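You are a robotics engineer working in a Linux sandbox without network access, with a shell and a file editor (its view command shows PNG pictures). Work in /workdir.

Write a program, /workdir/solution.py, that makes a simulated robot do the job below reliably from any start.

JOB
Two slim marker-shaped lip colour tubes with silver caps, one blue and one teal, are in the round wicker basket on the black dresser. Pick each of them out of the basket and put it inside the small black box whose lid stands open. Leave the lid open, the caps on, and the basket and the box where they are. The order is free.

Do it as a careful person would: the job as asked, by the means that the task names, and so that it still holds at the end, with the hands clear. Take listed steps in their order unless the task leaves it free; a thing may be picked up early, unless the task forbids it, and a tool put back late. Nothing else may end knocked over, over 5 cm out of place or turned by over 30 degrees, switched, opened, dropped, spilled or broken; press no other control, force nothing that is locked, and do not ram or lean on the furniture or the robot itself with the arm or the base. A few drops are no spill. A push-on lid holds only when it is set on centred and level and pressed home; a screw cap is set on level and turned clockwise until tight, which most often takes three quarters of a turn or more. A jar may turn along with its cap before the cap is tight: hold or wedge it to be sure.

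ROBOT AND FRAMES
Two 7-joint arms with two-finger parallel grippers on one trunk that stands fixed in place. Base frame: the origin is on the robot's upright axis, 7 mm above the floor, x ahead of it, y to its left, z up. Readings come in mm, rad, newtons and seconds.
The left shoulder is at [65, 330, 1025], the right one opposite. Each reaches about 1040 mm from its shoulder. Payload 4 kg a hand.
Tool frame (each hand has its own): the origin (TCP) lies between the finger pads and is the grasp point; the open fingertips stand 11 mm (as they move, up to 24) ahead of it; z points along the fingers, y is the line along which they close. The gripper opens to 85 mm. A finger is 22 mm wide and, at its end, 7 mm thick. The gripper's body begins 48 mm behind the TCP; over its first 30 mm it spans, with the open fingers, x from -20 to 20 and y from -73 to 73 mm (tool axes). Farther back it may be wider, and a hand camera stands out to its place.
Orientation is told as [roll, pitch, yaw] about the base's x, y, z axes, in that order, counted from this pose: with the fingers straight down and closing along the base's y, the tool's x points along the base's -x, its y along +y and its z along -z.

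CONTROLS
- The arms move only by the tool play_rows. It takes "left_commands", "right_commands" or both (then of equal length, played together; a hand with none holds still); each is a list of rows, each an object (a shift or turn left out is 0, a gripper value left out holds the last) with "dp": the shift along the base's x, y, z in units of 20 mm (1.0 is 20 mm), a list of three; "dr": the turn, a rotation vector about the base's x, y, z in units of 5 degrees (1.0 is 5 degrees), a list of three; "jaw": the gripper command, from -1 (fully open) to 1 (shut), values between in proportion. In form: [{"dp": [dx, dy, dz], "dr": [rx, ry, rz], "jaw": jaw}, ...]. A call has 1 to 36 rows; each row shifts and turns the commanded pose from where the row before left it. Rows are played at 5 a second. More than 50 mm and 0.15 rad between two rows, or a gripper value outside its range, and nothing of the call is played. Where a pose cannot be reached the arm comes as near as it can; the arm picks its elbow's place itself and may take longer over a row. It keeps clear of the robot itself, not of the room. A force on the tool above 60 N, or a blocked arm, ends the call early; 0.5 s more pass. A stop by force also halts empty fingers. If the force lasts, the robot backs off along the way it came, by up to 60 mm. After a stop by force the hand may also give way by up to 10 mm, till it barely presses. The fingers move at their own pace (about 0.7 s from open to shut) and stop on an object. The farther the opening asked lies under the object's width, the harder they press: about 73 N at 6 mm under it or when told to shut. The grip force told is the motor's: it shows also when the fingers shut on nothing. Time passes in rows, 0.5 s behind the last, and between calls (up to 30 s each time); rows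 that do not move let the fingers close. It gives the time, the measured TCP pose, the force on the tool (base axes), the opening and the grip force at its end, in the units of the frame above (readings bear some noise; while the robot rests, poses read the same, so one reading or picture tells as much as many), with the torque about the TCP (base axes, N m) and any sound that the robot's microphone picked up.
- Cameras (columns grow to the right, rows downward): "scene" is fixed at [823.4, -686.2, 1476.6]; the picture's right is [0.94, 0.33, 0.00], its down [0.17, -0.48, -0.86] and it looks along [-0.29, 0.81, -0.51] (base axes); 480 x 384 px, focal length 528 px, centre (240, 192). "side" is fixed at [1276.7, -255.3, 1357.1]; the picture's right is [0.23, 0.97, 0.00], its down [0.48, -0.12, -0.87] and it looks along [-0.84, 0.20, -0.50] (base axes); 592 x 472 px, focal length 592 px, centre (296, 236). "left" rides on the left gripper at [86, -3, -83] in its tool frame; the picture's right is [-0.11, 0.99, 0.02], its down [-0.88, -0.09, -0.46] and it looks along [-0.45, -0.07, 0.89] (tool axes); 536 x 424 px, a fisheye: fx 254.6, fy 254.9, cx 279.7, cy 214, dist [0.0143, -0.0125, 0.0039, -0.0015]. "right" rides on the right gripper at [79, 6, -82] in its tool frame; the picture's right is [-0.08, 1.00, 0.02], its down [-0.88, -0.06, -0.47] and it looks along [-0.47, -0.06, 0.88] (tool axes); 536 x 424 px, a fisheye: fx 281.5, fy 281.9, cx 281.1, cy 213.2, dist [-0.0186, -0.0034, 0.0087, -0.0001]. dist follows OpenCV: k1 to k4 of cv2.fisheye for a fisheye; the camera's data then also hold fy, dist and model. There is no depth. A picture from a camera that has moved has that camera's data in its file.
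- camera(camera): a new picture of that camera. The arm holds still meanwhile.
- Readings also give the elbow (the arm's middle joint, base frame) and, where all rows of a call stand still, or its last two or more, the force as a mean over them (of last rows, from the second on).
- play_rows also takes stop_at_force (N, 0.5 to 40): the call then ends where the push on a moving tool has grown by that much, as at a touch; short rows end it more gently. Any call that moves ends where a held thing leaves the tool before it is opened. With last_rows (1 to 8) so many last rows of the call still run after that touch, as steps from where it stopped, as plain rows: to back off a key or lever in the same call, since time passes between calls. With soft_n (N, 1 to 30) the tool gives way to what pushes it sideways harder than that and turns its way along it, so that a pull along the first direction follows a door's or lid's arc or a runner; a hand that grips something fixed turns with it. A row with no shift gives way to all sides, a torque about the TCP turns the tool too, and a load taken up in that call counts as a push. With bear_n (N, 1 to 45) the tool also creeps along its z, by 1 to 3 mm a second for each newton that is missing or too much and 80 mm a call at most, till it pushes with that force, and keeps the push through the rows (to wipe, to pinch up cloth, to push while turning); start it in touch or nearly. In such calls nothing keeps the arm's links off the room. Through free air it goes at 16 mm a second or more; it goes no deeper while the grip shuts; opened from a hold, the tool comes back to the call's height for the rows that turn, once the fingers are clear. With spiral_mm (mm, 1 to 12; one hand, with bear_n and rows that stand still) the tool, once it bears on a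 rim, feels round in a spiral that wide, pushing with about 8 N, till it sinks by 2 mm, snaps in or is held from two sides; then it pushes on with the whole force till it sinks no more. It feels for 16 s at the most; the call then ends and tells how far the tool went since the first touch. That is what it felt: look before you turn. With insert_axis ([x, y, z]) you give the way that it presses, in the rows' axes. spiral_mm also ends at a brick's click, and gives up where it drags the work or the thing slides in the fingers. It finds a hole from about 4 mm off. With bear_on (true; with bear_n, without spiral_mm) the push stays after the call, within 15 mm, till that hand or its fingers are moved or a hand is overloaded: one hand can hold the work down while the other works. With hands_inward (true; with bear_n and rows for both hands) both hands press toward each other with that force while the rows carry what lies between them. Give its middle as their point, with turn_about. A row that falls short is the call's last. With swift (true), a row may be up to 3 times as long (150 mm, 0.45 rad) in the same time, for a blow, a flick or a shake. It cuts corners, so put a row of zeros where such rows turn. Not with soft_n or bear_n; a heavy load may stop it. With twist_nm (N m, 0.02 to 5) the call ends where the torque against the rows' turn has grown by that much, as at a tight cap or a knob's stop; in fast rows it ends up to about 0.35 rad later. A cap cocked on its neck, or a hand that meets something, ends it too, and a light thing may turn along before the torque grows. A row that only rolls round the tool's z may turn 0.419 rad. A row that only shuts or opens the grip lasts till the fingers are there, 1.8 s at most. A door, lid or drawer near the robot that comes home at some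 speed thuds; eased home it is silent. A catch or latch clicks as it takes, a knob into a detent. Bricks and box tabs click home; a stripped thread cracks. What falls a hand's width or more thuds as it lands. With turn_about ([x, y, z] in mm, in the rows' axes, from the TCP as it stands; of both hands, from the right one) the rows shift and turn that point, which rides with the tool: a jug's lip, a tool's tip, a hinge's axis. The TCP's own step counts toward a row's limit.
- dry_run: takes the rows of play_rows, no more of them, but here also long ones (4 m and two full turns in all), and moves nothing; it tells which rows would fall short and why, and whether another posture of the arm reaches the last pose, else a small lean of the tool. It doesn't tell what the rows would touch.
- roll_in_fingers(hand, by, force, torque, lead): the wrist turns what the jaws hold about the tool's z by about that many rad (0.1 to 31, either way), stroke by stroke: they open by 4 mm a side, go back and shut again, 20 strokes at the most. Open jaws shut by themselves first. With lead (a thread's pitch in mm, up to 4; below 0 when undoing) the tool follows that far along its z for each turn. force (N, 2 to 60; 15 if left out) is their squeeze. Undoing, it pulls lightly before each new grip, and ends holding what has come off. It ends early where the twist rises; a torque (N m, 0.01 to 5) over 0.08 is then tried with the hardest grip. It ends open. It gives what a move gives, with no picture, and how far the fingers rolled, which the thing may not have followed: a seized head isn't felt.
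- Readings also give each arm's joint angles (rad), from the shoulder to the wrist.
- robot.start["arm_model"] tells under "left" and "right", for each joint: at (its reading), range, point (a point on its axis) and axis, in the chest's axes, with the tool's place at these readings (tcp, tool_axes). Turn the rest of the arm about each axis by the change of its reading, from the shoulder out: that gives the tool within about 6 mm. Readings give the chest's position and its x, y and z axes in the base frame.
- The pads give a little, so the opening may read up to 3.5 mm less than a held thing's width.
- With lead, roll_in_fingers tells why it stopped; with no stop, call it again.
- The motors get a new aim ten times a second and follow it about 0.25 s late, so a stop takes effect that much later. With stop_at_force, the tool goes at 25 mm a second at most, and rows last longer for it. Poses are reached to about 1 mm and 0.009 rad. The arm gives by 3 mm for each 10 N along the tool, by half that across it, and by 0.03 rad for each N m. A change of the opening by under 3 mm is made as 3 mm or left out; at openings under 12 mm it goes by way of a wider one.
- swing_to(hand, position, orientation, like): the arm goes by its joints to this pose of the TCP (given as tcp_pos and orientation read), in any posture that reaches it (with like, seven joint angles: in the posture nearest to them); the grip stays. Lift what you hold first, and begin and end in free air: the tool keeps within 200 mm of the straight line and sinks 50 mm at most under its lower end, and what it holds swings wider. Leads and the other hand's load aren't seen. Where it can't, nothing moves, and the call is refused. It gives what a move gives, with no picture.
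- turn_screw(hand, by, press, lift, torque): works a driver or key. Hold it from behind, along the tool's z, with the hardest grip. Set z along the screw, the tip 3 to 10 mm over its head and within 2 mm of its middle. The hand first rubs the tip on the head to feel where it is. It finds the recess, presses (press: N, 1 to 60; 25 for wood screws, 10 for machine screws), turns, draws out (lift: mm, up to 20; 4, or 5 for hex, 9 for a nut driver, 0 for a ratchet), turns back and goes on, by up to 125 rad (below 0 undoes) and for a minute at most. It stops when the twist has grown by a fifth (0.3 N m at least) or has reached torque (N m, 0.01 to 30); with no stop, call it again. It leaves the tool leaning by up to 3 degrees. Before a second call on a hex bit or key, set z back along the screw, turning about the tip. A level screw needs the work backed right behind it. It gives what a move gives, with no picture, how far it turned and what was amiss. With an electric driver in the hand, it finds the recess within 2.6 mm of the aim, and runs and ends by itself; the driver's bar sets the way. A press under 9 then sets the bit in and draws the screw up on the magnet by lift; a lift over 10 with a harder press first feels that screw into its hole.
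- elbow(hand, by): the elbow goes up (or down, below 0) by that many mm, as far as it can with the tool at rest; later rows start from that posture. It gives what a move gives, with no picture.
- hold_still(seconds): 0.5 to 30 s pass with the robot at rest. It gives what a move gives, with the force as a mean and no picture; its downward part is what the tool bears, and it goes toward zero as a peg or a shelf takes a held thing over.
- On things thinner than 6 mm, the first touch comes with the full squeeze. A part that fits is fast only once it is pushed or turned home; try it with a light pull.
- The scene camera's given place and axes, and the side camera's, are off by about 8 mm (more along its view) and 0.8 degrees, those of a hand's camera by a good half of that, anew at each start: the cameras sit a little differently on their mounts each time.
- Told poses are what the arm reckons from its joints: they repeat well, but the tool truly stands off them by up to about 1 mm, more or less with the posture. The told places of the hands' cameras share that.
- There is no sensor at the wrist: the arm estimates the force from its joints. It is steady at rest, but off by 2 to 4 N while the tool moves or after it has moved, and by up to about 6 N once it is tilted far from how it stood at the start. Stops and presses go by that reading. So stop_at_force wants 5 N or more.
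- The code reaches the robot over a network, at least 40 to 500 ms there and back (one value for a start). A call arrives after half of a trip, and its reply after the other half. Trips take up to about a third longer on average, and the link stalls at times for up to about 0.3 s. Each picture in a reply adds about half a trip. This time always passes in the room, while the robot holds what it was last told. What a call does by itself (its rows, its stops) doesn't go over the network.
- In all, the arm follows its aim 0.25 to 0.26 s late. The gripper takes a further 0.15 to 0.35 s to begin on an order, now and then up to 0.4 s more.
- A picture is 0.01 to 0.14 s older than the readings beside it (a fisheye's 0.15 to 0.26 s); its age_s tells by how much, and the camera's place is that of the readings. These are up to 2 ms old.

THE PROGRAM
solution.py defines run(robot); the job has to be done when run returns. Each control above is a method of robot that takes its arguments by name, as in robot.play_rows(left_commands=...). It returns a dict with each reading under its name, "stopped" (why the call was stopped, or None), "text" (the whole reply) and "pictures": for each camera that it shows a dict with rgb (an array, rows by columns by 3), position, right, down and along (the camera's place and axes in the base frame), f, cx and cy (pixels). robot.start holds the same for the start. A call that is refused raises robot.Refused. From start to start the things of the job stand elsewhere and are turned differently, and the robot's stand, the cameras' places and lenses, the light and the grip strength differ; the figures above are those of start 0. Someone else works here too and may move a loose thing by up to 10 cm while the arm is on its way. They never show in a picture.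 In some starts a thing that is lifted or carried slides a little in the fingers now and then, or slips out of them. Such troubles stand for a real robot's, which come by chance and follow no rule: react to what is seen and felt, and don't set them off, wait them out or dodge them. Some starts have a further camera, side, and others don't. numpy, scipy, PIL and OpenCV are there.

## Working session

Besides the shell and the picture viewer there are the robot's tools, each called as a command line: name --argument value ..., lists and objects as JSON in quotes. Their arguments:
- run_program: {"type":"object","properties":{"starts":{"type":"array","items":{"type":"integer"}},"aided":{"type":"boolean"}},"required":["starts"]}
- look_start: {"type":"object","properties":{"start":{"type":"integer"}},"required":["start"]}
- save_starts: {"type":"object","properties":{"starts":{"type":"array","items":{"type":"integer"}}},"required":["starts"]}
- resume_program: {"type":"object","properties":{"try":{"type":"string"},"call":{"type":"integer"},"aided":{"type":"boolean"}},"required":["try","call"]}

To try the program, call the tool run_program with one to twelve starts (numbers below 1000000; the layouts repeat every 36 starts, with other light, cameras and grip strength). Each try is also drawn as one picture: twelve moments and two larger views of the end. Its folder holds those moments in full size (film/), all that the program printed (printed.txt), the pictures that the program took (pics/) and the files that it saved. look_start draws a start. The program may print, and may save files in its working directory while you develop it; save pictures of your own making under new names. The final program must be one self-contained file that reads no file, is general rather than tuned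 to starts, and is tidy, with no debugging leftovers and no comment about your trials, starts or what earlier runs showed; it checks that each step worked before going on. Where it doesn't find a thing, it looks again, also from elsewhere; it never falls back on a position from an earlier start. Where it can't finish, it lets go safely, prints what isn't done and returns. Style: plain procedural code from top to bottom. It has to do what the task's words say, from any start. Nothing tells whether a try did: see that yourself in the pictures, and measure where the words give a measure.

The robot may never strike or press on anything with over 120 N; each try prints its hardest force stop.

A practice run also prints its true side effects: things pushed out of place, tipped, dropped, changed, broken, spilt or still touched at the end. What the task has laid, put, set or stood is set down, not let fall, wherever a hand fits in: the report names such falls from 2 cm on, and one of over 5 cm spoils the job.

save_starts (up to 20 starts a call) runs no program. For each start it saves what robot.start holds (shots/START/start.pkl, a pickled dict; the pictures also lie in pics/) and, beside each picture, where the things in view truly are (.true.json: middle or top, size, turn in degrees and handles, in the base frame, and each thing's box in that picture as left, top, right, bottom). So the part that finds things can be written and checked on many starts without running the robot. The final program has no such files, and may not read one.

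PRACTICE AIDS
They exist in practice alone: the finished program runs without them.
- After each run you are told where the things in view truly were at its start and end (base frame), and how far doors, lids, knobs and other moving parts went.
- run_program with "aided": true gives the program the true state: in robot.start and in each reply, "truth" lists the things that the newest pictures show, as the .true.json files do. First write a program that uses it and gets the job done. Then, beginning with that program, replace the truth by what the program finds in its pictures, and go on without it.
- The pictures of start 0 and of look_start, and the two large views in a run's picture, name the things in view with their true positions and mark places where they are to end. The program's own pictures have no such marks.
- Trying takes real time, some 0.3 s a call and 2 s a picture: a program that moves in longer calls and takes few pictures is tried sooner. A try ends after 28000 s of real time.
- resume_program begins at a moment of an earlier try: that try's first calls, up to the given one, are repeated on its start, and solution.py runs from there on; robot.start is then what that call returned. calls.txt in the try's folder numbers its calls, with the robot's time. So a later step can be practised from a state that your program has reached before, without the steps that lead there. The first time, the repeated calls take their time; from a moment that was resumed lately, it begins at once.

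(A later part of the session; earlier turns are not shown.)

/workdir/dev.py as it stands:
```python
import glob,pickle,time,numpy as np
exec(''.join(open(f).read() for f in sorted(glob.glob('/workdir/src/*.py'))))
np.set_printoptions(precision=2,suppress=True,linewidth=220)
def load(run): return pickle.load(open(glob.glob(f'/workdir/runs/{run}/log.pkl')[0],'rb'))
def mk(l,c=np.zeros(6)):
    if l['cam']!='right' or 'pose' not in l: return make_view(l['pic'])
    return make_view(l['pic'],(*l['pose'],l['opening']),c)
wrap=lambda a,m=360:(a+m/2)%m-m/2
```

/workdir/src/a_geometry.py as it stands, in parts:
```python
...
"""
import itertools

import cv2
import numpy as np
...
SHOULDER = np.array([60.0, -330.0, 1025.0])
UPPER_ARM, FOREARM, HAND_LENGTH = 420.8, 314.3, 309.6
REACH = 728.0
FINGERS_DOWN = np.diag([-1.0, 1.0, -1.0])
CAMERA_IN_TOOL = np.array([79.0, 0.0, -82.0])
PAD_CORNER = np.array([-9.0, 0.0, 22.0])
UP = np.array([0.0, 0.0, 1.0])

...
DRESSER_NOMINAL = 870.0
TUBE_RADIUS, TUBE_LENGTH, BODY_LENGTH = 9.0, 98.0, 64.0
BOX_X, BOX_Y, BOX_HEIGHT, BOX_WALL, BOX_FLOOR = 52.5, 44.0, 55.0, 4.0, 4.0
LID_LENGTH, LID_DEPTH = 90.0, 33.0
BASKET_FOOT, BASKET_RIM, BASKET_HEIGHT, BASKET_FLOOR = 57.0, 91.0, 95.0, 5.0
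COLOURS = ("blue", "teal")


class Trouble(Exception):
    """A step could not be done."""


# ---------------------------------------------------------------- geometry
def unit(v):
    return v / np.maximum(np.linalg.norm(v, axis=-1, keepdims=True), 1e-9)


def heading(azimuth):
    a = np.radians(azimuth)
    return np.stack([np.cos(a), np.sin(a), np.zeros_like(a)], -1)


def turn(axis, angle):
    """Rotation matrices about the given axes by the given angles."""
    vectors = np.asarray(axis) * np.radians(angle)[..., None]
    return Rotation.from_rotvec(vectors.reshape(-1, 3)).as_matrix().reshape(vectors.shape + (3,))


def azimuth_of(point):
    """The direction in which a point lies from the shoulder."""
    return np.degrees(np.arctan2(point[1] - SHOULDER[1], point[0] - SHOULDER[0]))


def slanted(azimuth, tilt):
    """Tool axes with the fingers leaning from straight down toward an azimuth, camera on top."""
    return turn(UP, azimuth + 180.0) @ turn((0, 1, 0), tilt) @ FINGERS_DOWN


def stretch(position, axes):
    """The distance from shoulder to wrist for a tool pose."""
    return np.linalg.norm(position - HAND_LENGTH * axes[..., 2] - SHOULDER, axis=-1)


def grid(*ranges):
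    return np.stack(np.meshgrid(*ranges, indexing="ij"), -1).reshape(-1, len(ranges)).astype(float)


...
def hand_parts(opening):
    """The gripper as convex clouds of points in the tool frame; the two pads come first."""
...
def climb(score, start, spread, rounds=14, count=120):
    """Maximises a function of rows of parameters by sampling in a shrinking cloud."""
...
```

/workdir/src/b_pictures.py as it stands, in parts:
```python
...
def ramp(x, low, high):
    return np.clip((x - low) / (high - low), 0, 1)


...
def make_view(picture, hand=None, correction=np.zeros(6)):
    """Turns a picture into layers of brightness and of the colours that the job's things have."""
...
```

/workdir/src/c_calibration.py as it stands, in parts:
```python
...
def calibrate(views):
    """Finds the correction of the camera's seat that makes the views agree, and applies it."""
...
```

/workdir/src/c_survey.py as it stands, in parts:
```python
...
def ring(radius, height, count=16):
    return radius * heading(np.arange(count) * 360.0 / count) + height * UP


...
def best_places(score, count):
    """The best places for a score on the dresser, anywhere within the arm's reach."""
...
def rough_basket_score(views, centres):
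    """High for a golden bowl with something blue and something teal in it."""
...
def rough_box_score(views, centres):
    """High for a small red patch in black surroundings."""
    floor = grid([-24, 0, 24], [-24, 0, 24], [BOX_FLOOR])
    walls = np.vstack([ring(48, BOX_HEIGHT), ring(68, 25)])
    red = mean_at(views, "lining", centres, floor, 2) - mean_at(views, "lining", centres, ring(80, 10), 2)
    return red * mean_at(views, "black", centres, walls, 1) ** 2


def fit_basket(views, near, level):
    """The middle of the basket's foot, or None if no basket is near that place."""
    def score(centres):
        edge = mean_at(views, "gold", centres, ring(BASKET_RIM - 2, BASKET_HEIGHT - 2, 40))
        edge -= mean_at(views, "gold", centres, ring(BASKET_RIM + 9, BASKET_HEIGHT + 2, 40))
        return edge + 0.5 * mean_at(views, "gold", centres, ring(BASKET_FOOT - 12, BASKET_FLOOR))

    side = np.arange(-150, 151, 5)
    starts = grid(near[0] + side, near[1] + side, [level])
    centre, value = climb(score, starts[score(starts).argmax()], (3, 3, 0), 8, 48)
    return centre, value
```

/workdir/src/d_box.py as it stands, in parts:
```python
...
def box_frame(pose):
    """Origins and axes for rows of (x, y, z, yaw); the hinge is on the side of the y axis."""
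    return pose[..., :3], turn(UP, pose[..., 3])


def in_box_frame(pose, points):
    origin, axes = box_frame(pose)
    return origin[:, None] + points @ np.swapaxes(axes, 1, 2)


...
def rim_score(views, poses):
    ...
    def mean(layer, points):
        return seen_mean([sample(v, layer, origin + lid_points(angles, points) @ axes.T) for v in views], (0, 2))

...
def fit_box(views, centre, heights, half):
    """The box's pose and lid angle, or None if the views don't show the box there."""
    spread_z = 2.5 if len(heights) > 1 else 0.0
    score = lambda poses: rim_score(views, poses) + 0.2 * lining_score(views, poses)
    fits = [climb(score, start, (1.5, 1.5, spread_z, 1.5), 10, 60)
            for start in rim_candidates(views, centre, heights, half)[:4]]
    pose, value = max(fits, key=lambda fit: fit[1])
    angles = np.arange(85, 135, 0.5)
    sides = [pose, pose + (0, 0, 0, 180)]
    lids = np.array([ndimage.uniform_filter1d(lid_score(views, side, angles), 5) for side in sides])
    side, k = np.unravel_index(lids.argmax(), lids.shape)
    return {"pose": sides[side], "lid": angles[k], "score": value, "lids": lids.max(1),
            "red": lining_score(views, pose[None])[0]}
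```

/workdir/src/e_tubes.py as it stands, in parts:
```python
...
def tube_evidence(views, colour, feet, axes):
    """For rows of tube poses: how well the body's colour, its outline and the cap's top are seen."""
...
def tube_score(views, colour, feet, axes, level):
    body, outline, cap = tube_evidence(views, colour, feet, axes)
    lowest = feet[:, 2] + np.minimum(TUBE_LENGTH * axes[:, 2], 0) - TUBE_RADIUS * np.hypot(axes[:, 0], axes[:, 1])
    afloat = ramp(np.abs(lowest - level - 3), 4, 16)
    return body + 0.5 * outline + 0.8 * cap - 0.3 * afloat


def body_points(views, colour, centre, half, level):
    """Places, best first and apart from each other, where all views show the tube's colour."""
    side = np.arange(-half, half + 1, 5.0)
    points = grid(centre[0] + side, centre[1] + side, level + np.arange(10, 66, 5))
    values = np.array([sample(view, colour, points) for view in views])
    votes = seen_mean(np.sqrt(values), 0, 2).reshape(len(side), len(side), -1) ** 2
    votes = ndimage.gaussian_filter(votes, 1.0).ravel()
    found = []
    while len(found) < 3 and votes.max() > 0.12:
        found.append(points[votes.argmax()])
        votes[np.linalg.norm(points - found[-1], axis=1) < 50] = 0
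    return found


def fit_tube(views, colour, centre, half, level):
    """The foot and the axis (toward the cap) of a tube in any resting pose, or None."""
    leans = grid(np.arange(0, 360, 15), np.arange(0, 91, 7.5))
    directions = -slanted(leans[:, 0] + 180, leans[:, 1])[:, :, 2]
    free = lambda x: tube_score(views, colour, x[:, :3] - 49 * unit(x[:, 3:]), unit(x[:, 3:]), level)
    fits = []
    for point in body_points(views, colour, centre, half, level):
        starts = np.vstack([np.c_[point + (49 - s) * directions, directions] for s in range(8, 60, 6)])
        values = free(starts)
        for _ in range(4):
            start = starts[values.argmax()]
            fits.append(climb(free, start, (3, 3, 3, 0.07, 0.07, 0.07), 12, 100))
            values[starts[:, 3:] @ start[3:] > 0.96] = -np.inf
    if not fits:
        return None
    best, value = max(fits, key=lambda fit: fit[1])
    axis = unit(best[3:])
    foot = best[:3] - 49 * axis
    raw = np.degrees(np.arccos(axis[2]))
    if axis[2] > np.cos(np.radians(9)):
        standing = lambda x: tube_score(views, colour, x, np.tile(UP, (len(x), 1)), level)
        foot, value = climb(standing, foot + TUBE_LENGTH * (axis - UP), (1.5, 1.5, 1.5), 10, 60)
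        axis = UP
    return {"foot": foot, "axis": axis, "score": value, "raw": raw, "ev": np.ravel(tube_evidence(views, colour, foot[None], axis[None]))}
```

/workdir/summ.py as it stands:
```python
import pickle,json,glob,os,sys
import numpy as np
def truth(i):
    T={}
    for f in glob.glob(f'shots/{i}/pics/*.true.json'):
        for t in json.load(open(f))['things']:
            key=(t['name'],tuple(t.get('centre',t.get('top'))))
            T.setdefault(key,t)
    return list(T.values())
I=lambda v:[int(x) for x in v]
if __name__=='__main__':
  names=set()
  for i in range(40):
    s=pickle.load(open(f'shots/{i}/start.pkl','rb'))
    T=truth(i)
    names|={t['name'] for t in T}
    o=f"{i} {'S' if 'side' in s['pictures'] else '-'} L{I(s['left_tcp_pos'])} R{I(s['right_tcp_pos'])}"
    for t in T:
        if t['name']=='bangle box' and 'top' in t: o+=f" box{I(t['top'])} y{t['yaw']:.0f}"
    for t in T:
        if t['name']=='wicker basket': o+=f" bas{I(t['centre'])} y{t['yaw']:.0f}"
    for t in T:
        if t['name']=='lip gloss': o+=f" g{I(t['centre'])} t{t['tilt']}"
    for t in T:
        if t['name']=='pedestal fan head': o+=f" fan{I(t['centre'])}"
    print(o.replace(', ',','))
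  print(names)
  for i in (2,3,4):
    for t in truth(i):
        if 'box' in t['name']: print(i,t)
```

```bash
cd /workdir && cat > src/f_plan.py <<'E'
# ---------------------------------------------------------------- planning grasps and places

def block_distance(x, y, z, low, high):
    """Signed distance to a block, from separate coordinates."""
    over = [np.maximum(a - v, v - b) for v, a, b in zip((x, y, z), low, high)]
    outside = np.sqrt(sum(np.maximum(o, 0) ** 2 for o in over))
    return outside + np.minimum(np.maximum(np.maximum(over[0], over[1]), over[2]), 0)


def tube_distance(points, tube):
    offset = points - tube["foot"]
    along = offset @ tube["axis"]
    across = np.sqrt(np.maximum((offset ** 2).sum(-1) - along ** 2, 0))
    return block_distance(across, along, 0, (-TUBE_RADIUS, 0, -99), (TUBE_RADIUS, TUBE_LENGTH, 99))


def box_distance(points, box):
    origin, axes = box_frame(box["pose"])
    x, y, z = np.moveaxis(((points - origin) @ axes).astype(np.float32), -1, 0)
    outer = block_distance(x, y, z, (-BOX_X, -BOX_Y, 0), (BOX_X, BOX_Y, BOX_HEIGHT))
    hollow = np.maximum(np.maximum(np.abs(x) - BOX_X, np.abs(y) - BOX_Y) + BOX_WALL, BOX_FLOOR - z)
    cos, sin = heading(box["lid"])[:2].tolist()
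    y, z = y - BOX_Y, z - BOX_HEIGHT
    lid = block_distance(x, z * sin - y * cos, y * sin + z * cos, (-BOX_X, 0, 0), (BOX_X, LID_LENGTH, LID_DEPTH))
    return np.minimum(np.maximum(outer, -hollow), lid)


def basket_distance(points, basket):
    x, y, height = np.moveaxis((points - basket).astype(np.float32), -1, 0)
    radius, flare = np.hypot(x, y), BASKET_RIM - BASKET_FOOT
    part = np.clip(((radius - BASKET_FOOT) * flare + height * BASKET_HEIGHT) / (flare ** 2 + BASKET_HEIGHT ** 2), 0, 1)
    wall = np.hypot(radius - BASKET_FOOT - part * flare, height - part * BASKET_HEIGHT) - 3
    return np.minimum(wall, np.where(radius < BASKET_FOOT, height - BASKET_FLOOR, height))


def placed(points, positions, axes):
    return positions[:, None] + points @ np.swapaxes(axes, 1, 2)


def clearance(scene, points, positions, axes, tubes):
    """For rows of tool poses, the gap between points of the tool and the things on the dresser."""
    gaps = [np.zeros(0)]
    for k in range(0, len(positions), 400):
        cloud = placed(points, positions[k:k + 400], axes[k:k + 400])
        distances = [box_distance(cloud, scene.box), basket_distance(cloud, scene.basket)]
        gaps.append(np.min([d.min(1) for d in distances + [tube_distance(cloud, t) for t in tubes]], 0))
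    return np.concatenate(gaps)


def gap_cost(gap):
    return np.where(gap > -2, 10 * np.exp(-np.maximum(gap, -2) / 4), np.inf)


def pose_cost(scene, positions, axes):
    """How awkward tool poses are; the wrist keeps away from the side where the fan stands."""
    span = stretch(positions, axes)
    easy = slanted(azimuth_of(positions.T), 40.0)
    twist = np.degrees(np.arccos(np.clip(((easy * axes).sum((1, 2)) - 1) / 2, -1, 1)))
    leftward = (positions - HAND_LENGTH * axes[:, :, 2] - SHOULDER) @ heading(azimuth_of(scene.basket) + 90)
    cost = 0.6 * ramp(span, REACH - 30, REACH) + 0.5 * (twist / 60) ** 2
    return np.where((span < REACH) & (span > 300) & (leftward < 140), cost, np.inf)


def make_hold(slant, depth):
    """A tube in the tool frame, at an angle to the fingers and gripped so far below its top."""
    corner = np.sign(slant) * np.interp(abs(slant), (0, 25, 55, 80), (0, 1, 1, 0))
    on_pads = np.array([-9 * corner, 0, np.interp(abs(slant), (55, 80), (22, 18))])
    axis = slanted(0.0, slant).T @ UP
    return {"foot": on_pads - (TUBE_LENGTH - depth) * axis, "axis": axis, "slant": slant,
            "cost": ((32 - depth) / 12) ** 2}


def best_pick(scene, tube, hold, others):
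    """The cost, position and axes of the best way to take a tube in a given hold."""
    lean = Rotation.align_vectors([tube["axis"]], [UP])[0].as_matrix()
    axes = lean @ slanted(np.arange(0, 360, 6.0), hold["slant"])
    positions = tube["foot"] - axes @ hold["foot"]
    costs = pose_cost(scene, positions, axes) + hold["cost"]
    ok = np.isfinite(costs)
    wide = np.vstack(hand_parts(APPROACH_OPENING))
    swept = np.vstack([np.vstack(hand_parts(2 * TUBE_RADIUS)[:2])] + [wide - d * UP for d in (0, 18, 36, STAND_OFF)])
    costs[ok] += gap_cost(clearance(scene, swept, positions[ok], axes[ok], others))
    k = costs.argmin()
    return costs[k], positions[k], axes[k]


def box_spots(scene):
    """Places for a tube's foot on the box's floor, each with its cost."""
    local = grid((-35, -30, -24, 0, 24, 30, 35), (-27, -22, -16, 0, 16), [BOX_FLOOR])
    gaps = (np.array([BOX_X, BOX_Y]) - BOX_WALL - TUBE_RADIUS - np.abs(local[:, :2])).min(1)
    return in_box_frame(scene.box["pose"][None], local)[0], gap_cost(gaps)


def spare_spots(scene):
    """Places in the basket where a tube can be stood up, to be taken anew."""
    spots = scene.basket + np.vstack([BASKET_FLOOR * UP, ring(28, BASKET_FLOOR, 8)])
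    return spots, np.full(len(spots), 12.0)


def place_options(scene, hold, spots, spot_costs, others):
    """All ways to stand a held tube upright on the spots: cost, spot number, position, axes."""
    for tube in others:
        gaps = np.min([tube_distance(spots + h * UP, tube) for h in (9, 30, 60, 90)], 0) - TUBE_RADIUS
        spot_costs = spot_costs + gap_cost(gaps / 2)
    number, swing = grid(np.arange(len(spots)), np.arange(-90, 91, 6)).T
    number = number.astype(int)
    upright = Rotation.align_vectors([UP], [slanted(0.0, hold["slant"]) @ hold["axis"]])[0].as_matrix()
    axes = turn(UP, azimuth_of(spots.mean(0)) + swing) @ upright @ slanted(0.0, hold["slant"])
    positions = spots[number] - axes @ hold["foot"]
    costs = pose_cost(scene, positions, axes) + spot_costs[number]
    ok = np.isfinite(costs)
    hand = np.vstack(hand_parts(RELEASE_OPENING))
    costs[ok] += gap_cost(clearance(scene, hand, positions[ok], axes[ok], others))
    ok = np.isfinite(costs)
    return costs[ok], number[ok], positions[ok], axes[ok]


def cost_for_next(options, spots):
    """For each spot, the least cost of placing one more tube once that spot is taken."""
    costs, number, positions, axes = [np.concatenate(part) for part in zip(*options)]
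    order = np.argsort(costs)
    keep = np.concatenate([order[number[order] == k][:12] for k in range(len(spots))])
    cloud = placed(np.vstack(hand_parts(RELEASE_OPENING)), positions[keep], axes[keep])
    result = []
    for spot in spots:
        hand_gap = tube_distance(cloud, {"foot": spot, "axis": UP}).min(1)
        tube_gap = np.linalg.norm(spots[number[keep]] - spot, axis=1) - 2 * TUBE_RADIUS
        result.append(np.min(costs[keep] + gap_cost(hand_gap) + gap_cost(tube_gap / 2), initial=40))
    return np.array(result)


def best_place(scene, holds, extra, others, one_more, may_set_aside):
    """The number of the best hold, each with its extra cost, and the tool pose that sets the tube down."""
    spots, spot_costs = box_spots(scene)
    options = [place_options(scene, hold, spots, spot_costs, others) for hold in holds]
    if one_more:
        following = cost_for_next(options, spots)
        options = [(o[0] + following[o[1]] - following.min(), *o[1:]) for o in options]
    choices = list(enumerate(options))
    if may_set_aside:
        choices += enumerate(place_options(scene, hold, *spare_spots(scene), others) for hold in holds)
    choices = [(o[0].min() + extra[k], k, o[2][o[0].argmin()], o[3][o[0].argmin()]) for k, o in choices if len(o[0])]
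    if not choices:
        raise Trouble("the hand finds no room to set the tube into the box")
    return min(choices, key=lambda choice: choice[0])


def plan_grasp(scene, colour):
    """The hold and the tool pose for taking a tube so that it can be set down afterwards."""
    tube, others = scene.tubes[colour], other_tubes(scene, colour)
    standing = tube["axis"][2] > 0.99
    slants = np.arange(21, 61, 3.0) if standing else np.arange(-108, 109, 6.0)
    holds = [make_hold(slant, depth) for slant in slants for depth in (32, 24, 17)]
    picks = [best_pick(scene, tube, hold, others) for hold in holds]
    usable = [k for k in np.argsort([pick[0] for pick in picks])[:45] if np.isfinite(picks[k][0])]
    if not usable:
        raise Trouble(f"the hand finds no room to take the {colour} tube")
    _, k, _, _ = best_place(scene, [holds[k] for k in usable], [picks[k][0] for k in usable], others,
                            len(still_to_do(scene)) > 1, not standing)
    return holds[usable[k]], *picks[usable[k]][1:]


def other_tubes(scene, colour):
    return [tube for name, tube in scene.tubes.items() if name != colour]


def is_in_box(scene, tube):
    origin, axes = box_frame(scene.box["pose"])
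    foot, middle = (tube["foot"] + np.outer((0, TUBE_LENGTH / 2), tube["axis"]) - origin) @ axes
    return bool(np.all(np.abs([foot[:2], middle[:2]]) < (BOX_X - BOX_WALL, BOX_Y - BOX_WALL))
                and middle[2] < BOX_HEIGHT + 8)


def still_to_do(scene):
    return [c for c in COLOURS if c not in scene.tubes or not is_in_box(scene, scene.tubes[c])]


E
cat > src/g_motion.py <<'E'
# ---------------------------------------------------------------- moving and looking

def note(rig, reading):
    rig.position = np.array(reading["right_tcp_pos"], float)
    rig.axes = Rotation.from_euler("xyz", reading["right_orientation"]).as_matrix() @ FINGERS_DOWN
    rig.opening, rig.squeeze = reading["right_opening"], reading["right_gripper_force"]
    rig.stopped = reading.get("stopped")


def way_to(rig, position, axes):
    """The shift and the rotation vector that lead from the tool's pose to another."""
    return position - rig.position, np.degrees(Rotation.from_matrix(axes @ rig.axes.T).as_rotvec())


def is_at(rig, position, axes, tolerance=4.0):
    shift, twist = way_to(rig, position, axes)
    return np.linalg.norm(shift) < tolerance and np.linalg.norm(twist) < tolerance / 2


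def glide(rig, position, axes, step=30.0, **stops):
    """Moves the tool in a straight line, so many mm a row."""
    shift, twist = way_to(rig, position, axes)
    count = int(np.clip(np.ceil(max(np.linalg.norm(shift) / step, np.linalg.norm(twist) / 6)), 1, 34))
    row = {"dp": (shift / count / 20).tolist(), "dr": (twist / count / 5).tolist()}
    note(rig, rig.robot.play_rows(right_commands=[row] * count + [{"dp": [0, 0, 0]}] * 2, **stops))


def move(rig, position, axes, step=30.0, **stops):
    """Glides to a pose and makes sure that the tool got there."""
    glide(rig, position, axes, step, **stops)
    if not rig.stopped and not is_at(rig, position, axes, 1.8):
        glide(rig, position, axes, step, **stops)
    if not is_at(rig, position, axes):
        raise Trouble(rig.stopped or "the arm fell short of its aim")


def posture(position, axes):
    """Joint angles for a tool pose, with the elbow straight above the line from shoulder to wrist."""
    x, y, z = position - HAND_LENGTH * axes[:, 2] - SHOULDER
    span = min(np.linalg.norm([x, y, z]), REACH)
    bend = np.arccos((span ** 2 - UPPER_ARM ** 2 - FOREARM ** 2) / (2 * UPPER_ARM * FOREARM))
    lean = np.arctan2(np.hypot(x, y), z) - np.arctan2(FOREARM * np.sin(bend), UPPER_ARM + FOREARM * np.cos(bend))
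    swing = np.arctan2(y, x)
    w = Rotation.from_euler("ZY", [swing, lean + bend]).as_matrix().T @ axes * (-1, -1, 1)
    side = np.sign(w[0, 2]) or 1.0
    return [swing, lean, 0.0, bend, -np.arctan2(side * w[1, 2], side * w[0, 2]),
            side * np.arccos(np.clip(w[2, 2], -1, 1)), -np.arctan2(side * w[2, 1], -side * w[2, 0])]


def travel(rig, position, axes):
    """Goes through free air to a pose, by the joints, and comes to rest there."""
    angles = Rotation.from_matrix(axes @ FINGERS_DOWN).as_euler("xyz").tolist()
    try:
        rig.robot.swing_to(hand="right", position=position.tolist(), orientation=angles,
                           like=[float(q) for q in posture(position, axes)])
        note(rig, rig.robot.hold_still(seconds=0.6))
    except rig.robot.Refused:
        pass
    if not is_at(rig, position, axes):
        move(rig, position, axes)


def set_opening(rig, opening):
    note(rig, rig.robot.play_rows(right_commands=[{"jaw": 1 - 2 * opening / 85}]))


def is_holding(rig):
    return rig.squeeze > 6 and 12 < rig.opening < 23


def within_reach(position, axes, pivot):
    """The pose leaned back about a pivot just so far that the arm can reach it."""
    for angle in np.arange(0, 30, 0.5):
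        lean = turn(heading(azimuth_of(pivot) - 90), angle)
        leaned = pivot + lean @ (position - pivot), lean @ axes
        if stretch(*leaned) < REACH:
            break
    return leaned


def photograph(rig):
    picture = rig.robot.camera(camera="right")["pictures"]["right"]
    return make_view(picture, (rig.position, rig.axes, rig.opening), rig.correction)


def look_at(rig, target, swing, back, roll=0.0):
    """A picture of a place on the dresser from above, from so far back along an azimuth."""
    azimuth = azimuth_of(target) + swing
    distance, tilt = grid(back + np.arange(-60, 200, 10), np.arange(15, 66, 2.5)).T
    axes = slanted(azimuth, tilt) @ turn(UP, roll)
    positions = target - distance[:, None] * heading(azimuth) + (VIEW_HEIGHT + 0.5 * abs(roll)) * UP
    sight = np.einsum("ki,kij->kj", target + 45 * UP - positions, axes) - CAMERA_IN_TOOL
    off_centre = np.degrees(np.arccos(unit(sight) @ unit(np.array([-0.42, 0, 0.9]))))
    span = stretch(positions, axes)
    costs = np.abs(distance - back) / 8 + off_centre ** 2 / 30 + np.abs(span - np.clip(span, 340, REACH - 10)) * 5
    travel(rig, positions[costs.argmin()], axes[costs.argmin()])
    return photograph(rig)


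E
cat > src/h_job.py <<'E'
# ---------------------------------------------------------------- finding the things

def withdraw_left_hand(robot):
    """Draws the idle hand back, out of the right arm's way."""
    x, y, _ = robot.start["left_tcp_pos"]
    shift = np.array([min(270 - x, 0), max(260 - y, 0), 0])
    count = int(np.ceil(np.linalg.norm(shift) / 30))
    if count:
        robot.play_rows(left_commands=[{"dp": (shift / count / 20).tolist()}] * count)


def survey(rig):
    """Wide views of the room, from the hand and from the fixed cameras."""
    views = []
    for azimuth in (-20.0, 45.0):
        travel(rig, SURVEY_POSITION, slanted(azimuth, 52.0))
        views.append(photograph(rig))
    for name in ("scene", "side"):
        if name in rig.robot.start["pictures"]:
            views.append(make_view(rig.robot.camera(camera=name)["pictures"][name]))
    return views


def view_basket(rig, place, shift=0.0):
    return [look_at(rig, place, swing + shift, back) for swing, back in ((48, 140), (-22, 130))]


def view_box(rig, place, shift=0.0):
    return [look_at(rig, place, swing + shift, back) for swing, back in ((-25, 90), (35, 60))]


def find_basket(rig, wide, level):
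    """The basket's middle and a view of it from above."""
    for place in best_places(lambda centres: rough_basket_score(wide, centres), 3):
        view = look_at(rig, place, 15, 60)
        basket = fit_basket([view], place, level)
        if basket is not None:
            return basket, view
    raise Trouble("the basket was not found")


def find_box(rig, wide, basket):
    """A view from above that shows the box, and the box's rough place."""
    near = lambda centres: ramp(-np.linalg.norm(centres - basket, axis=1), -600, -350)
    beside = basket + 240 * heading(azimuth_of(basket) - 75)
    for attempt in range(4):
        places = best_places(lambda centres: rough_box_score(wide, centres) * near(centres), 2)
        place = (places[0], beside, places[0], places[1])[attempt]
        wide = wide + [look_at(rig, place, 35, 30)]
        box = fit_box(wide[-1:], place, DRESSER_NOMINAL + np.arange(-18, 19, 6), 200)
        if box is not None:
            return np.r_[box["pose"][:2], DRESSER_NOMINAL], wide[-1]
    raise Trouble("the box was not found")


def measure_scene(rig):
    """Finds the basket and the box, calibrates the hand camera on them and measures the box."""
    for _ in range(3):
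        wide = survey(rig)
        try:
            basket, above_basket = find_basket(rig, wide, DRESSER_NOMINAL)
            place, above_box = find_box(rig, wide + [above_basket], basket)
        except Trouble as trouble:
            print(trouble, "- looking again")
            continue
        views = [above_box] + [look_at(rig, place, *how) for how in ((0, 60, -50), (0, 60, 50), (-20, 40))]
        basket_views = view_basket(rig, basket)
        rig.correction = calibrate([above_basket] + views + basket_views)
        box = fit_box(views, place, DRESSER_NOMINAL + np.arange(-25, 26, 5), 130)
        if box is not None:
            level = box["pose"][2]
            return SimpleNamespace(box=box, basket=np.r_[basket[:2], level], level=level, tubes={}), basket_views
    raise Trouble("the basket and the box were not both found")


def update_tubes(scene, views, place, colours):
    for colour in colours:
        tube = fit_tube(views, colour, place, 150, scene.level)
        if tube is not None:
            scene.tubes[colour] = tube


def find_tubes(rig, scene, views=None):
    """Measures the tubes that aren't in the box: first in the basket, then all along the way to the box."""
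    wanted = still_to_do(scene)
    for colour in wanted:
        scene.tubes.pop(colour, None)
    box = scene.box["pose"][:3]
    behind = 110 * heading(azimuth_of(box) + 20)
    between = (scene.basket + box) / 2
    for place, shift in ((None, 0), (between, 0), (None, 22), (box, -15), (between + behind, 10), (box - between + box, 0)):
        views = views or view_basket(rig, scene.basket if place is None else place, shift)
        if place is None:
            basket = fit_basket(views, scene.basket, scene.level)
            place = scene.basket = scene.basket if basket is None else basket
        update_tubes(scene, views, place, [c for c in wanted if c not in scene.tubes])
        if all(colour in scene.tubes for colour in wanted):
            return
        views = None


def inspect_box(rig, scene):
    """Measures the box anew, and the tubes in it."""
    expected = [c for c in COLOURS if c not in still_to_do(scene)]
    for colour in expected:
        del scene.tubes[colour]
    for shift in (0, 20):
        place = scene.box["pose"][:3]
        views = view_box(rig, place, shift)
        scene.box = fit_box(views, place, [scene.level], 190) or scene.box
        update_tubes(scene, views, scene.box["pose"][:3], [c for c in expected if c not in scene.tubes])
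        if all(colour in scene.tubes for colour in expected):
            return


# ---------------------------------------------------------------- taking and setting down

def follow_tube(view, colour, tube, level):
    """The small shift that puts a tube where a close view shows it, or None if it isn't there."""
    sight = unit(tube["foot"] + TUBE_LENGTH * tube["axis"] - view["origin"])
    across = lambda shifts: shifts - np.outer(shifts @ sight, sight)

    def evidence(shifts):
        body, _, cap = tube_evidence([view], colour, tube["foot"] + across(shifts), np.tile(tube["axis"], (len(shifts), 1)))
        return np.maximum(body, cap) + 0.3 * np.minimum(body, cap) - ramp(np.linalg.norm(shifts, axis=1), 5, 12)

    shift, value = climb(evidence, np.zeros(3), (2.5, 2.5, 2.5), 8, 60)
    return across(shift[None])[0] if value > 0.35 else None


def pick(rig, scene, colour):
    """Takes a tube and lifts it clear of the basket; returns how it lies in the hand."""
    hold, position, axes = plan_grasp(scene, colour)
    tube = scene.tubes[colour]
    ready = position - STAND_OFF * axes[:, 2]
    travel(rig, *within_reach(np.r_[ready[:2], scene.level + VIEW_HEIGHT - 10], axes, ready + 60 * UP))
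    set_opening(rig, APPROACH_OPENING)
    move(rig, *within_reach(ready, axes, ready))
    shift = follow_tube(photograph(rig), colour, tube, scene.level)
    if shift is None:
        raise Trouble(f"the {colour} tube is no longer where it was")
    shift[2] = 0
    tube = dict(tube, foot=tube["foot"] + shift)
    move(rig, position + shift, axes, 10, stop_at_force=14)
    if follow_tube(photograph(rig), colour, tube, scene.level) is None:
        raise Trouble(f"the {colour} tube is not between the fingers")
    set_opening(rig, GRIP_OPENING)
    if not is_holding(rig):
        raise Trouble(f"the fingers missed the {colour} tube")
    del scene.tubes[colour]
    hold = dict(hold, foot=(tube["foot"] - rig.position) @ rig.axes * (1, 0, 1))
    photograph(rig)
    return hold


def carry_to(rig, hold, foot, axes):
    """Brings the held tube's foot to a point."""
    move(rig, *within_reach(foot - axes @ hold["foot"], axes, foot), 22)
    if not is_holding(rig):
        raise Trouble("the tube slipped out of the fingers")


def carrying_height(scene, start, goal):
    """The height at which a tube's foot passes over the basket's rim and the lid."""
    way = np.linspace(start, goal, 20)
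    for height in scene.level + np.arange(BASKET_HEIGHT + 28, 190, 10):
        way[:, 2] = height
        if box_distance(way[:, None] + ring(60, 45), scene.box).min() > 12 and box_distance(way, scene.box).min() > 25:
            break
    return height


def box_has_moved(rig, scene):
    """Looks at the box from where the hand is, and measures it anew if it isn't in its place."""
    view = photograph(rig)
    pose = scene.box["pose"]
    if climb(lambda poses: rim_score([view], poses), pose, (1, 1, 0, 1), 3, 36)[1] > 0.3:
        return False
    box = fit_box([view], pose[:3], [scene.level], 190)
    if box is None or np.abs(box["pose"] - pose).max() < 4:
        return False
    scene.box = box
    return True


def set_down(rig, scene, colour, hold):
    """Carries the held tube to its spot, lowers it until it stands and lets it go."""
    others = other_tubes(scene, colour)
    foot_now = lambda: rig.position + rig.axes @ hold["foot"]
    for _ in range(4):
        _, _, position, axes = best_place(scene, [hold], [0], others, len(still_to_do(scene)) > 1, True)
        spot, start = position + axes @ hold["foot"], foot_now()
        high = carrying_height(scene, start, spot)
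        carry_to(rig, hold, np.r_[start[:2], high], rig.axes)
        photograph(rig)
        distance = np.linalg.norm((spot - start)[:2])
        if distance > 130:
            carry_to(rig, hold, np.r_[(spot + (start - spot) * 115 / distance)[:2], high], axes)
            if box_has_moved(rig, scene):
                continue
        carry_to(rig, hold, np.r_[spot[:2], high], axes)
        if box_has_moved(rig, scene):
            continue
        carry_to(rig, hold, spot + (BOX_HEIGHT + 18) * UP, axes)
        if box_has_moved(rig, scene):
            continue
        glide(rig, *within_reach(position + 14 * UP, axes, spot + 14 * UP), 8, stop_at_force=9)
        for force in (5, 9):
            if is_holding(rig) and 4 < (foot_now() - spot)[2] < 30:
                glide(rig, position - 7 * UP, axes, 2.5, stop_at_force=force)
        if not is_holding(rig):
            raise Trouble("the tube slipped out of the fingers")
        if (foot_now() - spot)[2] < 15:
            photograph(rig)
            set_opening(rig, RELEASE_OPENING)
            scene.tubes[colour] = {"foot": spot, "axis": UP}
            return
    raise Trouble(f"the {colour} tube could not be lowered into the box")


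def rise(rig, scene):
    """Lifts the hand straight up until it is clear of everything, and opens it."""
    for lift in (45, 250):
        height = min(rig.position[2] + lift, scene.level + VIEW_HEIGHT)
        if height > rig.position[2] + 5:
            position = np.r_[rig.position[:2], height]
            glide(rig, *within_reach(position, rig.axes, position), 12 if lift < 50 else 30)
    set_opening(rig, 85)


def do_job(rig):
    withdraw_left_hand(rig.robot)
    scene, views = measure_scene(rig)
    for attempt in range(8):
        find_tubes(rig, scene, views)
        views = None
        ready = [c for c in still_to_do(scene) if c in scene.tubes]
        if not ready:
            break
        ready.sort(key=lambda c: np.linalg.norm(scene.tubes[c]["foot"] - SHOULDER))
        colour = ready[attempt % 2 if attempt > 1 and len(ready) > 1 else 0]
        try:
            set_down(rig, scene, colour, pick(rig, scene, colour))
        except Trouble as trouble:
            print(trouble)
        rise(rig, scene)
        inspect_box(rig, scene)
        if not still_to_do(scene):
            break
    return still_to_do(scene)


def run(robot):
    rig = SimpleNamespace(robot=robot, correction=np.zeros(6))
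    note(rig, robot.start)
    try:
        left_over = do_job(rig)
    except (Trouble, robot.Refused) as trouble:
        print(trouble)
        left_over = COLOURS
    for colour in left_over:
        print(f"Not done: the {colour} tube was not seen inside the box.")
    if not left_over:
        print("Done: both tubes are inside the box.")
E
python3 - <<'E'
s=open('src/a_geometry.py').read()
s=s.replace('import itertools\n','import itertools\nfrom types import SimpleNamespace\n')
s=s.replace('PAD_CORNER = np.array([-9.0, 0.0, 22.0])\n','')
s=s.replace('''COLOURS = ("blue", "teal")
''','''COLOURS = ("blue", "teal")

# The way of working
SURVEY_POSITION = np.array([400.0, -400.0, 1200.0])
VIEW_HEIGHT, STAND_OFF = 205.0, 55.0
APPROACH_OPENING, GRIP_OPENING, RELEASE_OPENING = 40.0, 15.0, 29.0
''')
open('src/a_geometry.py','w').write(s)
s=open('src/c_survey.py').read()
s=s.replace('    return centre, value\n','    return centre if value > 0.55 else None\n')
open('src/c_survey.py','w').write(s)
s=open('src/d_box.py').read()
s=s.replace('''    angles = np.arange(85''','''    if value < 0.45:
        return None
    angles = np.arange(85''')
open('src/d_box.py','w').write(s)
s=open('src/e_tubes.py').read()
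s=s.replace('''    votes = ndimage.gaussian_filter(votes, 1.0).ravel()
''','''    votes = (ndimage.gaussian_filter(votes, 1.0) - ndimage.uniform_filter(votes, (11, 11, 1))).ravel()
''').replace('votes.max() > 0.12','votes.max() > 0.08')
a=s.index('    fits = []\n'); b=s.index('\n\n\n',a) if '\n\n\n' in s[a:] else len(s)
s=s[:a]+'''    standing = lambda x: tube_score(views, colour, x, np.tile(UP, (len(x), 1)), level) + 0.1
    fits = []
    for point in body_points(views, colour, centre, half, level):
        starts = np.vstack([np.c_[point + (49 - s) * directions, directions] for s in range(8, 60, 6)])
        values = free(starts)
        for _ in range(4):
            start = starts[values.argmax()]
            values[starts[:, 3:] @ start[3:] > 0.96] = -np.inf
            best, value = climb(free, start, (3, 3, 3, 0.07, 0.07, 0.07), 12, 100)
            if unit(best[3:])[2] < np.cos(np.radians(9)):
                fits.append((value, best[:3] - 49 * unit(best[3:]), unit(best[3:])))
        starts = np.r_[point[:2], level + BASKET_FLOOR] + grid(range(-14, 15, 2), range(-14, 15, 2), (-4, 0))
        foot, value = climb(standing, starts[standing(starts).argmax()], (1.5, 1.5, 2), 10, 60)
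        fits.append((value, foot, UP))
    value, foot, axis = max(fits, key=lambda fit: fit[0], default=(0, None, None))
    return {"foot": foot, "axis": axis, "score": value} if value > 0.8 else None


'''
open('src/e_tubes.py','w').write(s)
E
cat > hooks.py <<'E'


# ---- development hooks
import pickle as _pickle, time as _time, traceback as _tb, sys as _sys
_LOG = []; _TXT = []; _T = {}
def _f(x):
    if isinstance(x, dict): return '{' + ' '.join(f'{k}={_f(v)}' for k, v in x.items() if k != 'rgb') + '}'
    if isinstance(x, np.ndarray) and x.shape == (3, 3):
        z = x[:, 2]; return f'<az{np.degrees(np.arctan2(z[1], z[0])):.0f} t{np.degrees(np.arccos(-z[2])):.0f}>'
    if isinstance(x, (list, tuple, np.ndarray)): return '[' + ' '.join(_f(v) for v in x) + ']'
    if isinstance(x, (float, np.floating)): return f'{x:.2f}' if abs(x) < 3 else f'{x:.1f}'
    return str(x)
class _Proxy:
    def __init__(s, r): s.r = r; s.start = r.start; s.Refused = r.Refused; s.last = r.start; s.n = 0
    def __getattr__(s, name):
        def call(**kw):
            who = '/'.join(f.name for f in _tb.extract_stack()[-6:-1] if f.name not in ('w', 'run', '<listcomp>', '<module>', 'do_job'))
            try: r = getattr(s.r, name)(**kw)
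            except s.Refused as e: _TXT.append(f'REFUSED {name} {who} {e}'); raise
            s.n += 1
            if name == 'camera':
                p = dict(r['pictures'][kw['camera']]); p['rgb'] = cv2.imencode('.png', p['rgb'])[1]
                R = Rotation.from_euler('xyz', s.last['right_orientation']).as_matrix() @ FINGERS_DOWN
                tr = [t for t in r.get('truth', []) if t['name'] in ('lip gloss', 'lip gloss cap', 'wicker basket', 'bangle box', 'bangle box lid')]
                _LOG.append(dict(n=s.n, tag=who, cam=kw['camera'], pic=p, pose=(np.array(s.last['right_tcp_pos']), R), opening=s.last['right_opening'], truth=tr))
                _TXT.append(f'{s.n} PIC#{len(_LOG) - 1} {kw["camera"]} {who} ' + ' '.join(f"{t['name'][-5:]}{_f([int(v) for v in t.get('centre', t.get('top'))])}t{t.get('tilt')}" for t in tr if t['name'] in ('lip gloss', 'bangle box', 'wicker basket')))
            else:
                s.last = r; R = Rotation.from_euler('xyz', r['right_orientation']).as_matrix() @ FINGERS_DOWN
                _TXT.append(f'{s.n} {r["time_s"]:.0f}s {name} {who} {_f(r["right_tcp_pos"])}{_f(R)} o{r["right_opening"]} g{r["right_gripper_force"]} F{_f(r["right_wrist_force"])} q{_f(r["right_joint angles"])} {(r["stopped"] or "")[:90]}')
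            return r
        return call
def _wrap(name):
    fn = globals()[name]
    def w(*a, **k):
        t = _time.time(); r = fn(*a, **k)
        _TXT.append(f'   = {name} {" ".join(x for x in a if isinstance(x, str))} {_f(r)} ({_time.time() - t:.1f}s)')
        _RES.append((name, len(_LOG), [x for x in a if isinstance(x, str)], _pickle.loads(_pickle.dumps(r))))
        return r
    globals()[name] = w
_RES = []
for _n in _HOOKED: _wrap(_n)
_run = run
def run(robot):
    try: _run(_Proxy(robot))
    except Exception: print(_tb.format_exc()[-600:]); _TXT.append(_tb.format_exc())
    finally:
        _pickle.dump(_LOG, open('log.pkl', 'wb')); _pickle.dump(_RES, open('res.pkl', 'wb')); open('log.txt', 'w').write('\n'.join(_TXT) + '\n')
E
cat > make.py <<'E'
import glob,sys
s=''.join(open(f).read() for f in sorted(glob.glob('/workdir/src/*.py')))
if 'final' not in sys.argv:
    s+="\n_HOOKED=['calibrate','fit_box','fit_basket','fit_tube','plan_grasp','best_place','follow_tube','box_has_moved']\n"+open('/workdir/hooks.py').read()
open('/workdir/solution.py','w').write(s); compile(s,'s','exec')
E
python3 make.py && cat > t10.py <<'E'
from dev import *
from summ import truth
import sys
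def scene_of(s,lid=98):
    T=truth(s); G=sorted([np.array(t['centre']) for t in T if t['name']=='lip gloss'],key=lambda g:-g[1]); b=[t for t in T if t['name']=='bangle box' and 'top' in t]
    if not b or len(G)<2: return None
    b=b[0]; z=b['top'][2]-4
    return SimpleNamespace(box={'pose':np.array([*b['top'][:2],z,b['yaw']]),'lid':lid},basket=np.r_[np.mean(G,0)[:2],z],level=z,tubes={c:{'foot':g-36*UP,'axis':UP} for c,g in zip(COLOURS,G)})
if __name__=='__main__':
  for s in map(int,sys.argv[1:]):
    sc=scene_of(s)
    if sc is None: continue
    o=f'{s}'
    for c in sorted(COLOURS,key=lambda c:np.linalg.norm(sc.tubes[c]['foot']-SHOULDER)):
        t=time.time()
        try: hold,p,R=plan_grasp(sc,c)
        except Trouble as e: o+=f' | {e}'; continue
        oth=other_tubes(sc,c); g1=clearance(sc,np.vstack(hand_parts(40)),p[None],R[None],oth)[0]
        cost,_,P,A=best_place(sc,[hold],[0],oth,len(still_to_do(sc))>1,False); g2=clearance(sc,np.vstack(hand_parts(29)),P[None],A[None],oth)[0]
        f=P+A@hold['foot']; sc.tubes[c]={'foot':f,'axis':UP}; O,B=box_frame(sc.box['pose'])
        az=lambda R,p:wrap(np.degrees(np.arctan2(R[1,2],R[0,2]))-azimuth_of(p))
        o+=f" | sl{hold['slant']:.0f} d{32-12*hold['cost']**.5:.0f} pick az{az(R,p):.0f} gap{g1:.0f} place {((f-O)@B)[:2].round()} az{az(A,P):.0f} gap{g2:.0f} st{stretch(P,A):.0f} c{cost:.1f} t{time.time()-t:.1f}"
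    print(o)
E
python3 t10.py 0 2 3 5 23 25 26 28 33 34 35
```

```text
0 | sl36 d24 pick az-40 gap14 place [-24.  -0.] az-6 gap21 st695 c0.4 t1.8 | sl27 d32 pick az-12 gap19 place [ 24. -16.] az1 gap14 st695 c0.8 t1.2
2 | sl21 d32 pick az-64 gap18 place [-24.  -0.] az-6 gap14 st507 c0.8 t3.1 | sl27 d32 pick az-16 gap18 place [ 24. -16.] az1 gap14 st430 c0.8 t2.4
3 | sl57 d17 pick az17 gap9 place [ -0. -16.] az43 gap13 st725 c4.6 t1.0 | sl51 d24 pick az-10 gap13 place [-30. -16.] az38 gap12 st702 c4.0 t0.8
5 | sl45 d24 pick az-16 gap10 place [ 24. -16.] az36 gap14 st711 c1.2 t1.6 | sl39 d32 pick az-30 gap18 place [-24. -16.] az31 gap13 st683 c1.0 t1.1
23 | sl60 d17 pick az16 gap7 place [  0. -22.] az43 gap9 st723 c5.7 t0.9 | sl51 d24 pick az-23 gap14 place [-30. -16.] az44 gap12 st728 c4.3 t0.8
25 | sl33 d17 pick az-15 gap10 place [-24. -16.] az7 gap6 st728 c3.5 t1.2 | sl30 d17 pick az0 gap27 place [ 24. -16.] az4 gap11 st725 c1.6 t0.9
26 | sl54 d24 pick az-12 gap7 place [-24. -16.] az-42 gap16 st719 c1.3 t1.3 | sl45 d32 pick az39 gap16 place [ 24. -16.] az-38 gap13 st695 c1.0 t0.9
28 | sl24 d24 pick az-52 gap18 place [24. -0.] az-8 gap13 st721 c2.0 t1.6 | sl27 d24 pick az-6 gap24 place [-24.   0.] az-10 gap9 st697 c1.5 t1.3
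33 | sl27 d24 pick az-42 gap18 place [-24.   0.] az2 gap7 st727 c3.4 t1.5 | sl27 d24 pick az-3 gap24 place [24. -0.] az10 gap9 st723 c2.0 t1.1
34 | sl24 d32 pick az23 gap17 place [-24. -16.] az-30 gap14 st659 c1.0 t2.6 | sl42 d32 pick az15 gap22 place [24. -0.] az-42 gap15 st563 c0.9 t1.7
35 | sl21 d32 pick az-41 gap17 place [-24.   0.] az-6 gap14 st490 c0.8 t2.8 | sl27 d32 pick az-11 gap21 place [ 24. -16.] az1 gap14 st413 c0.8 t2.1
```

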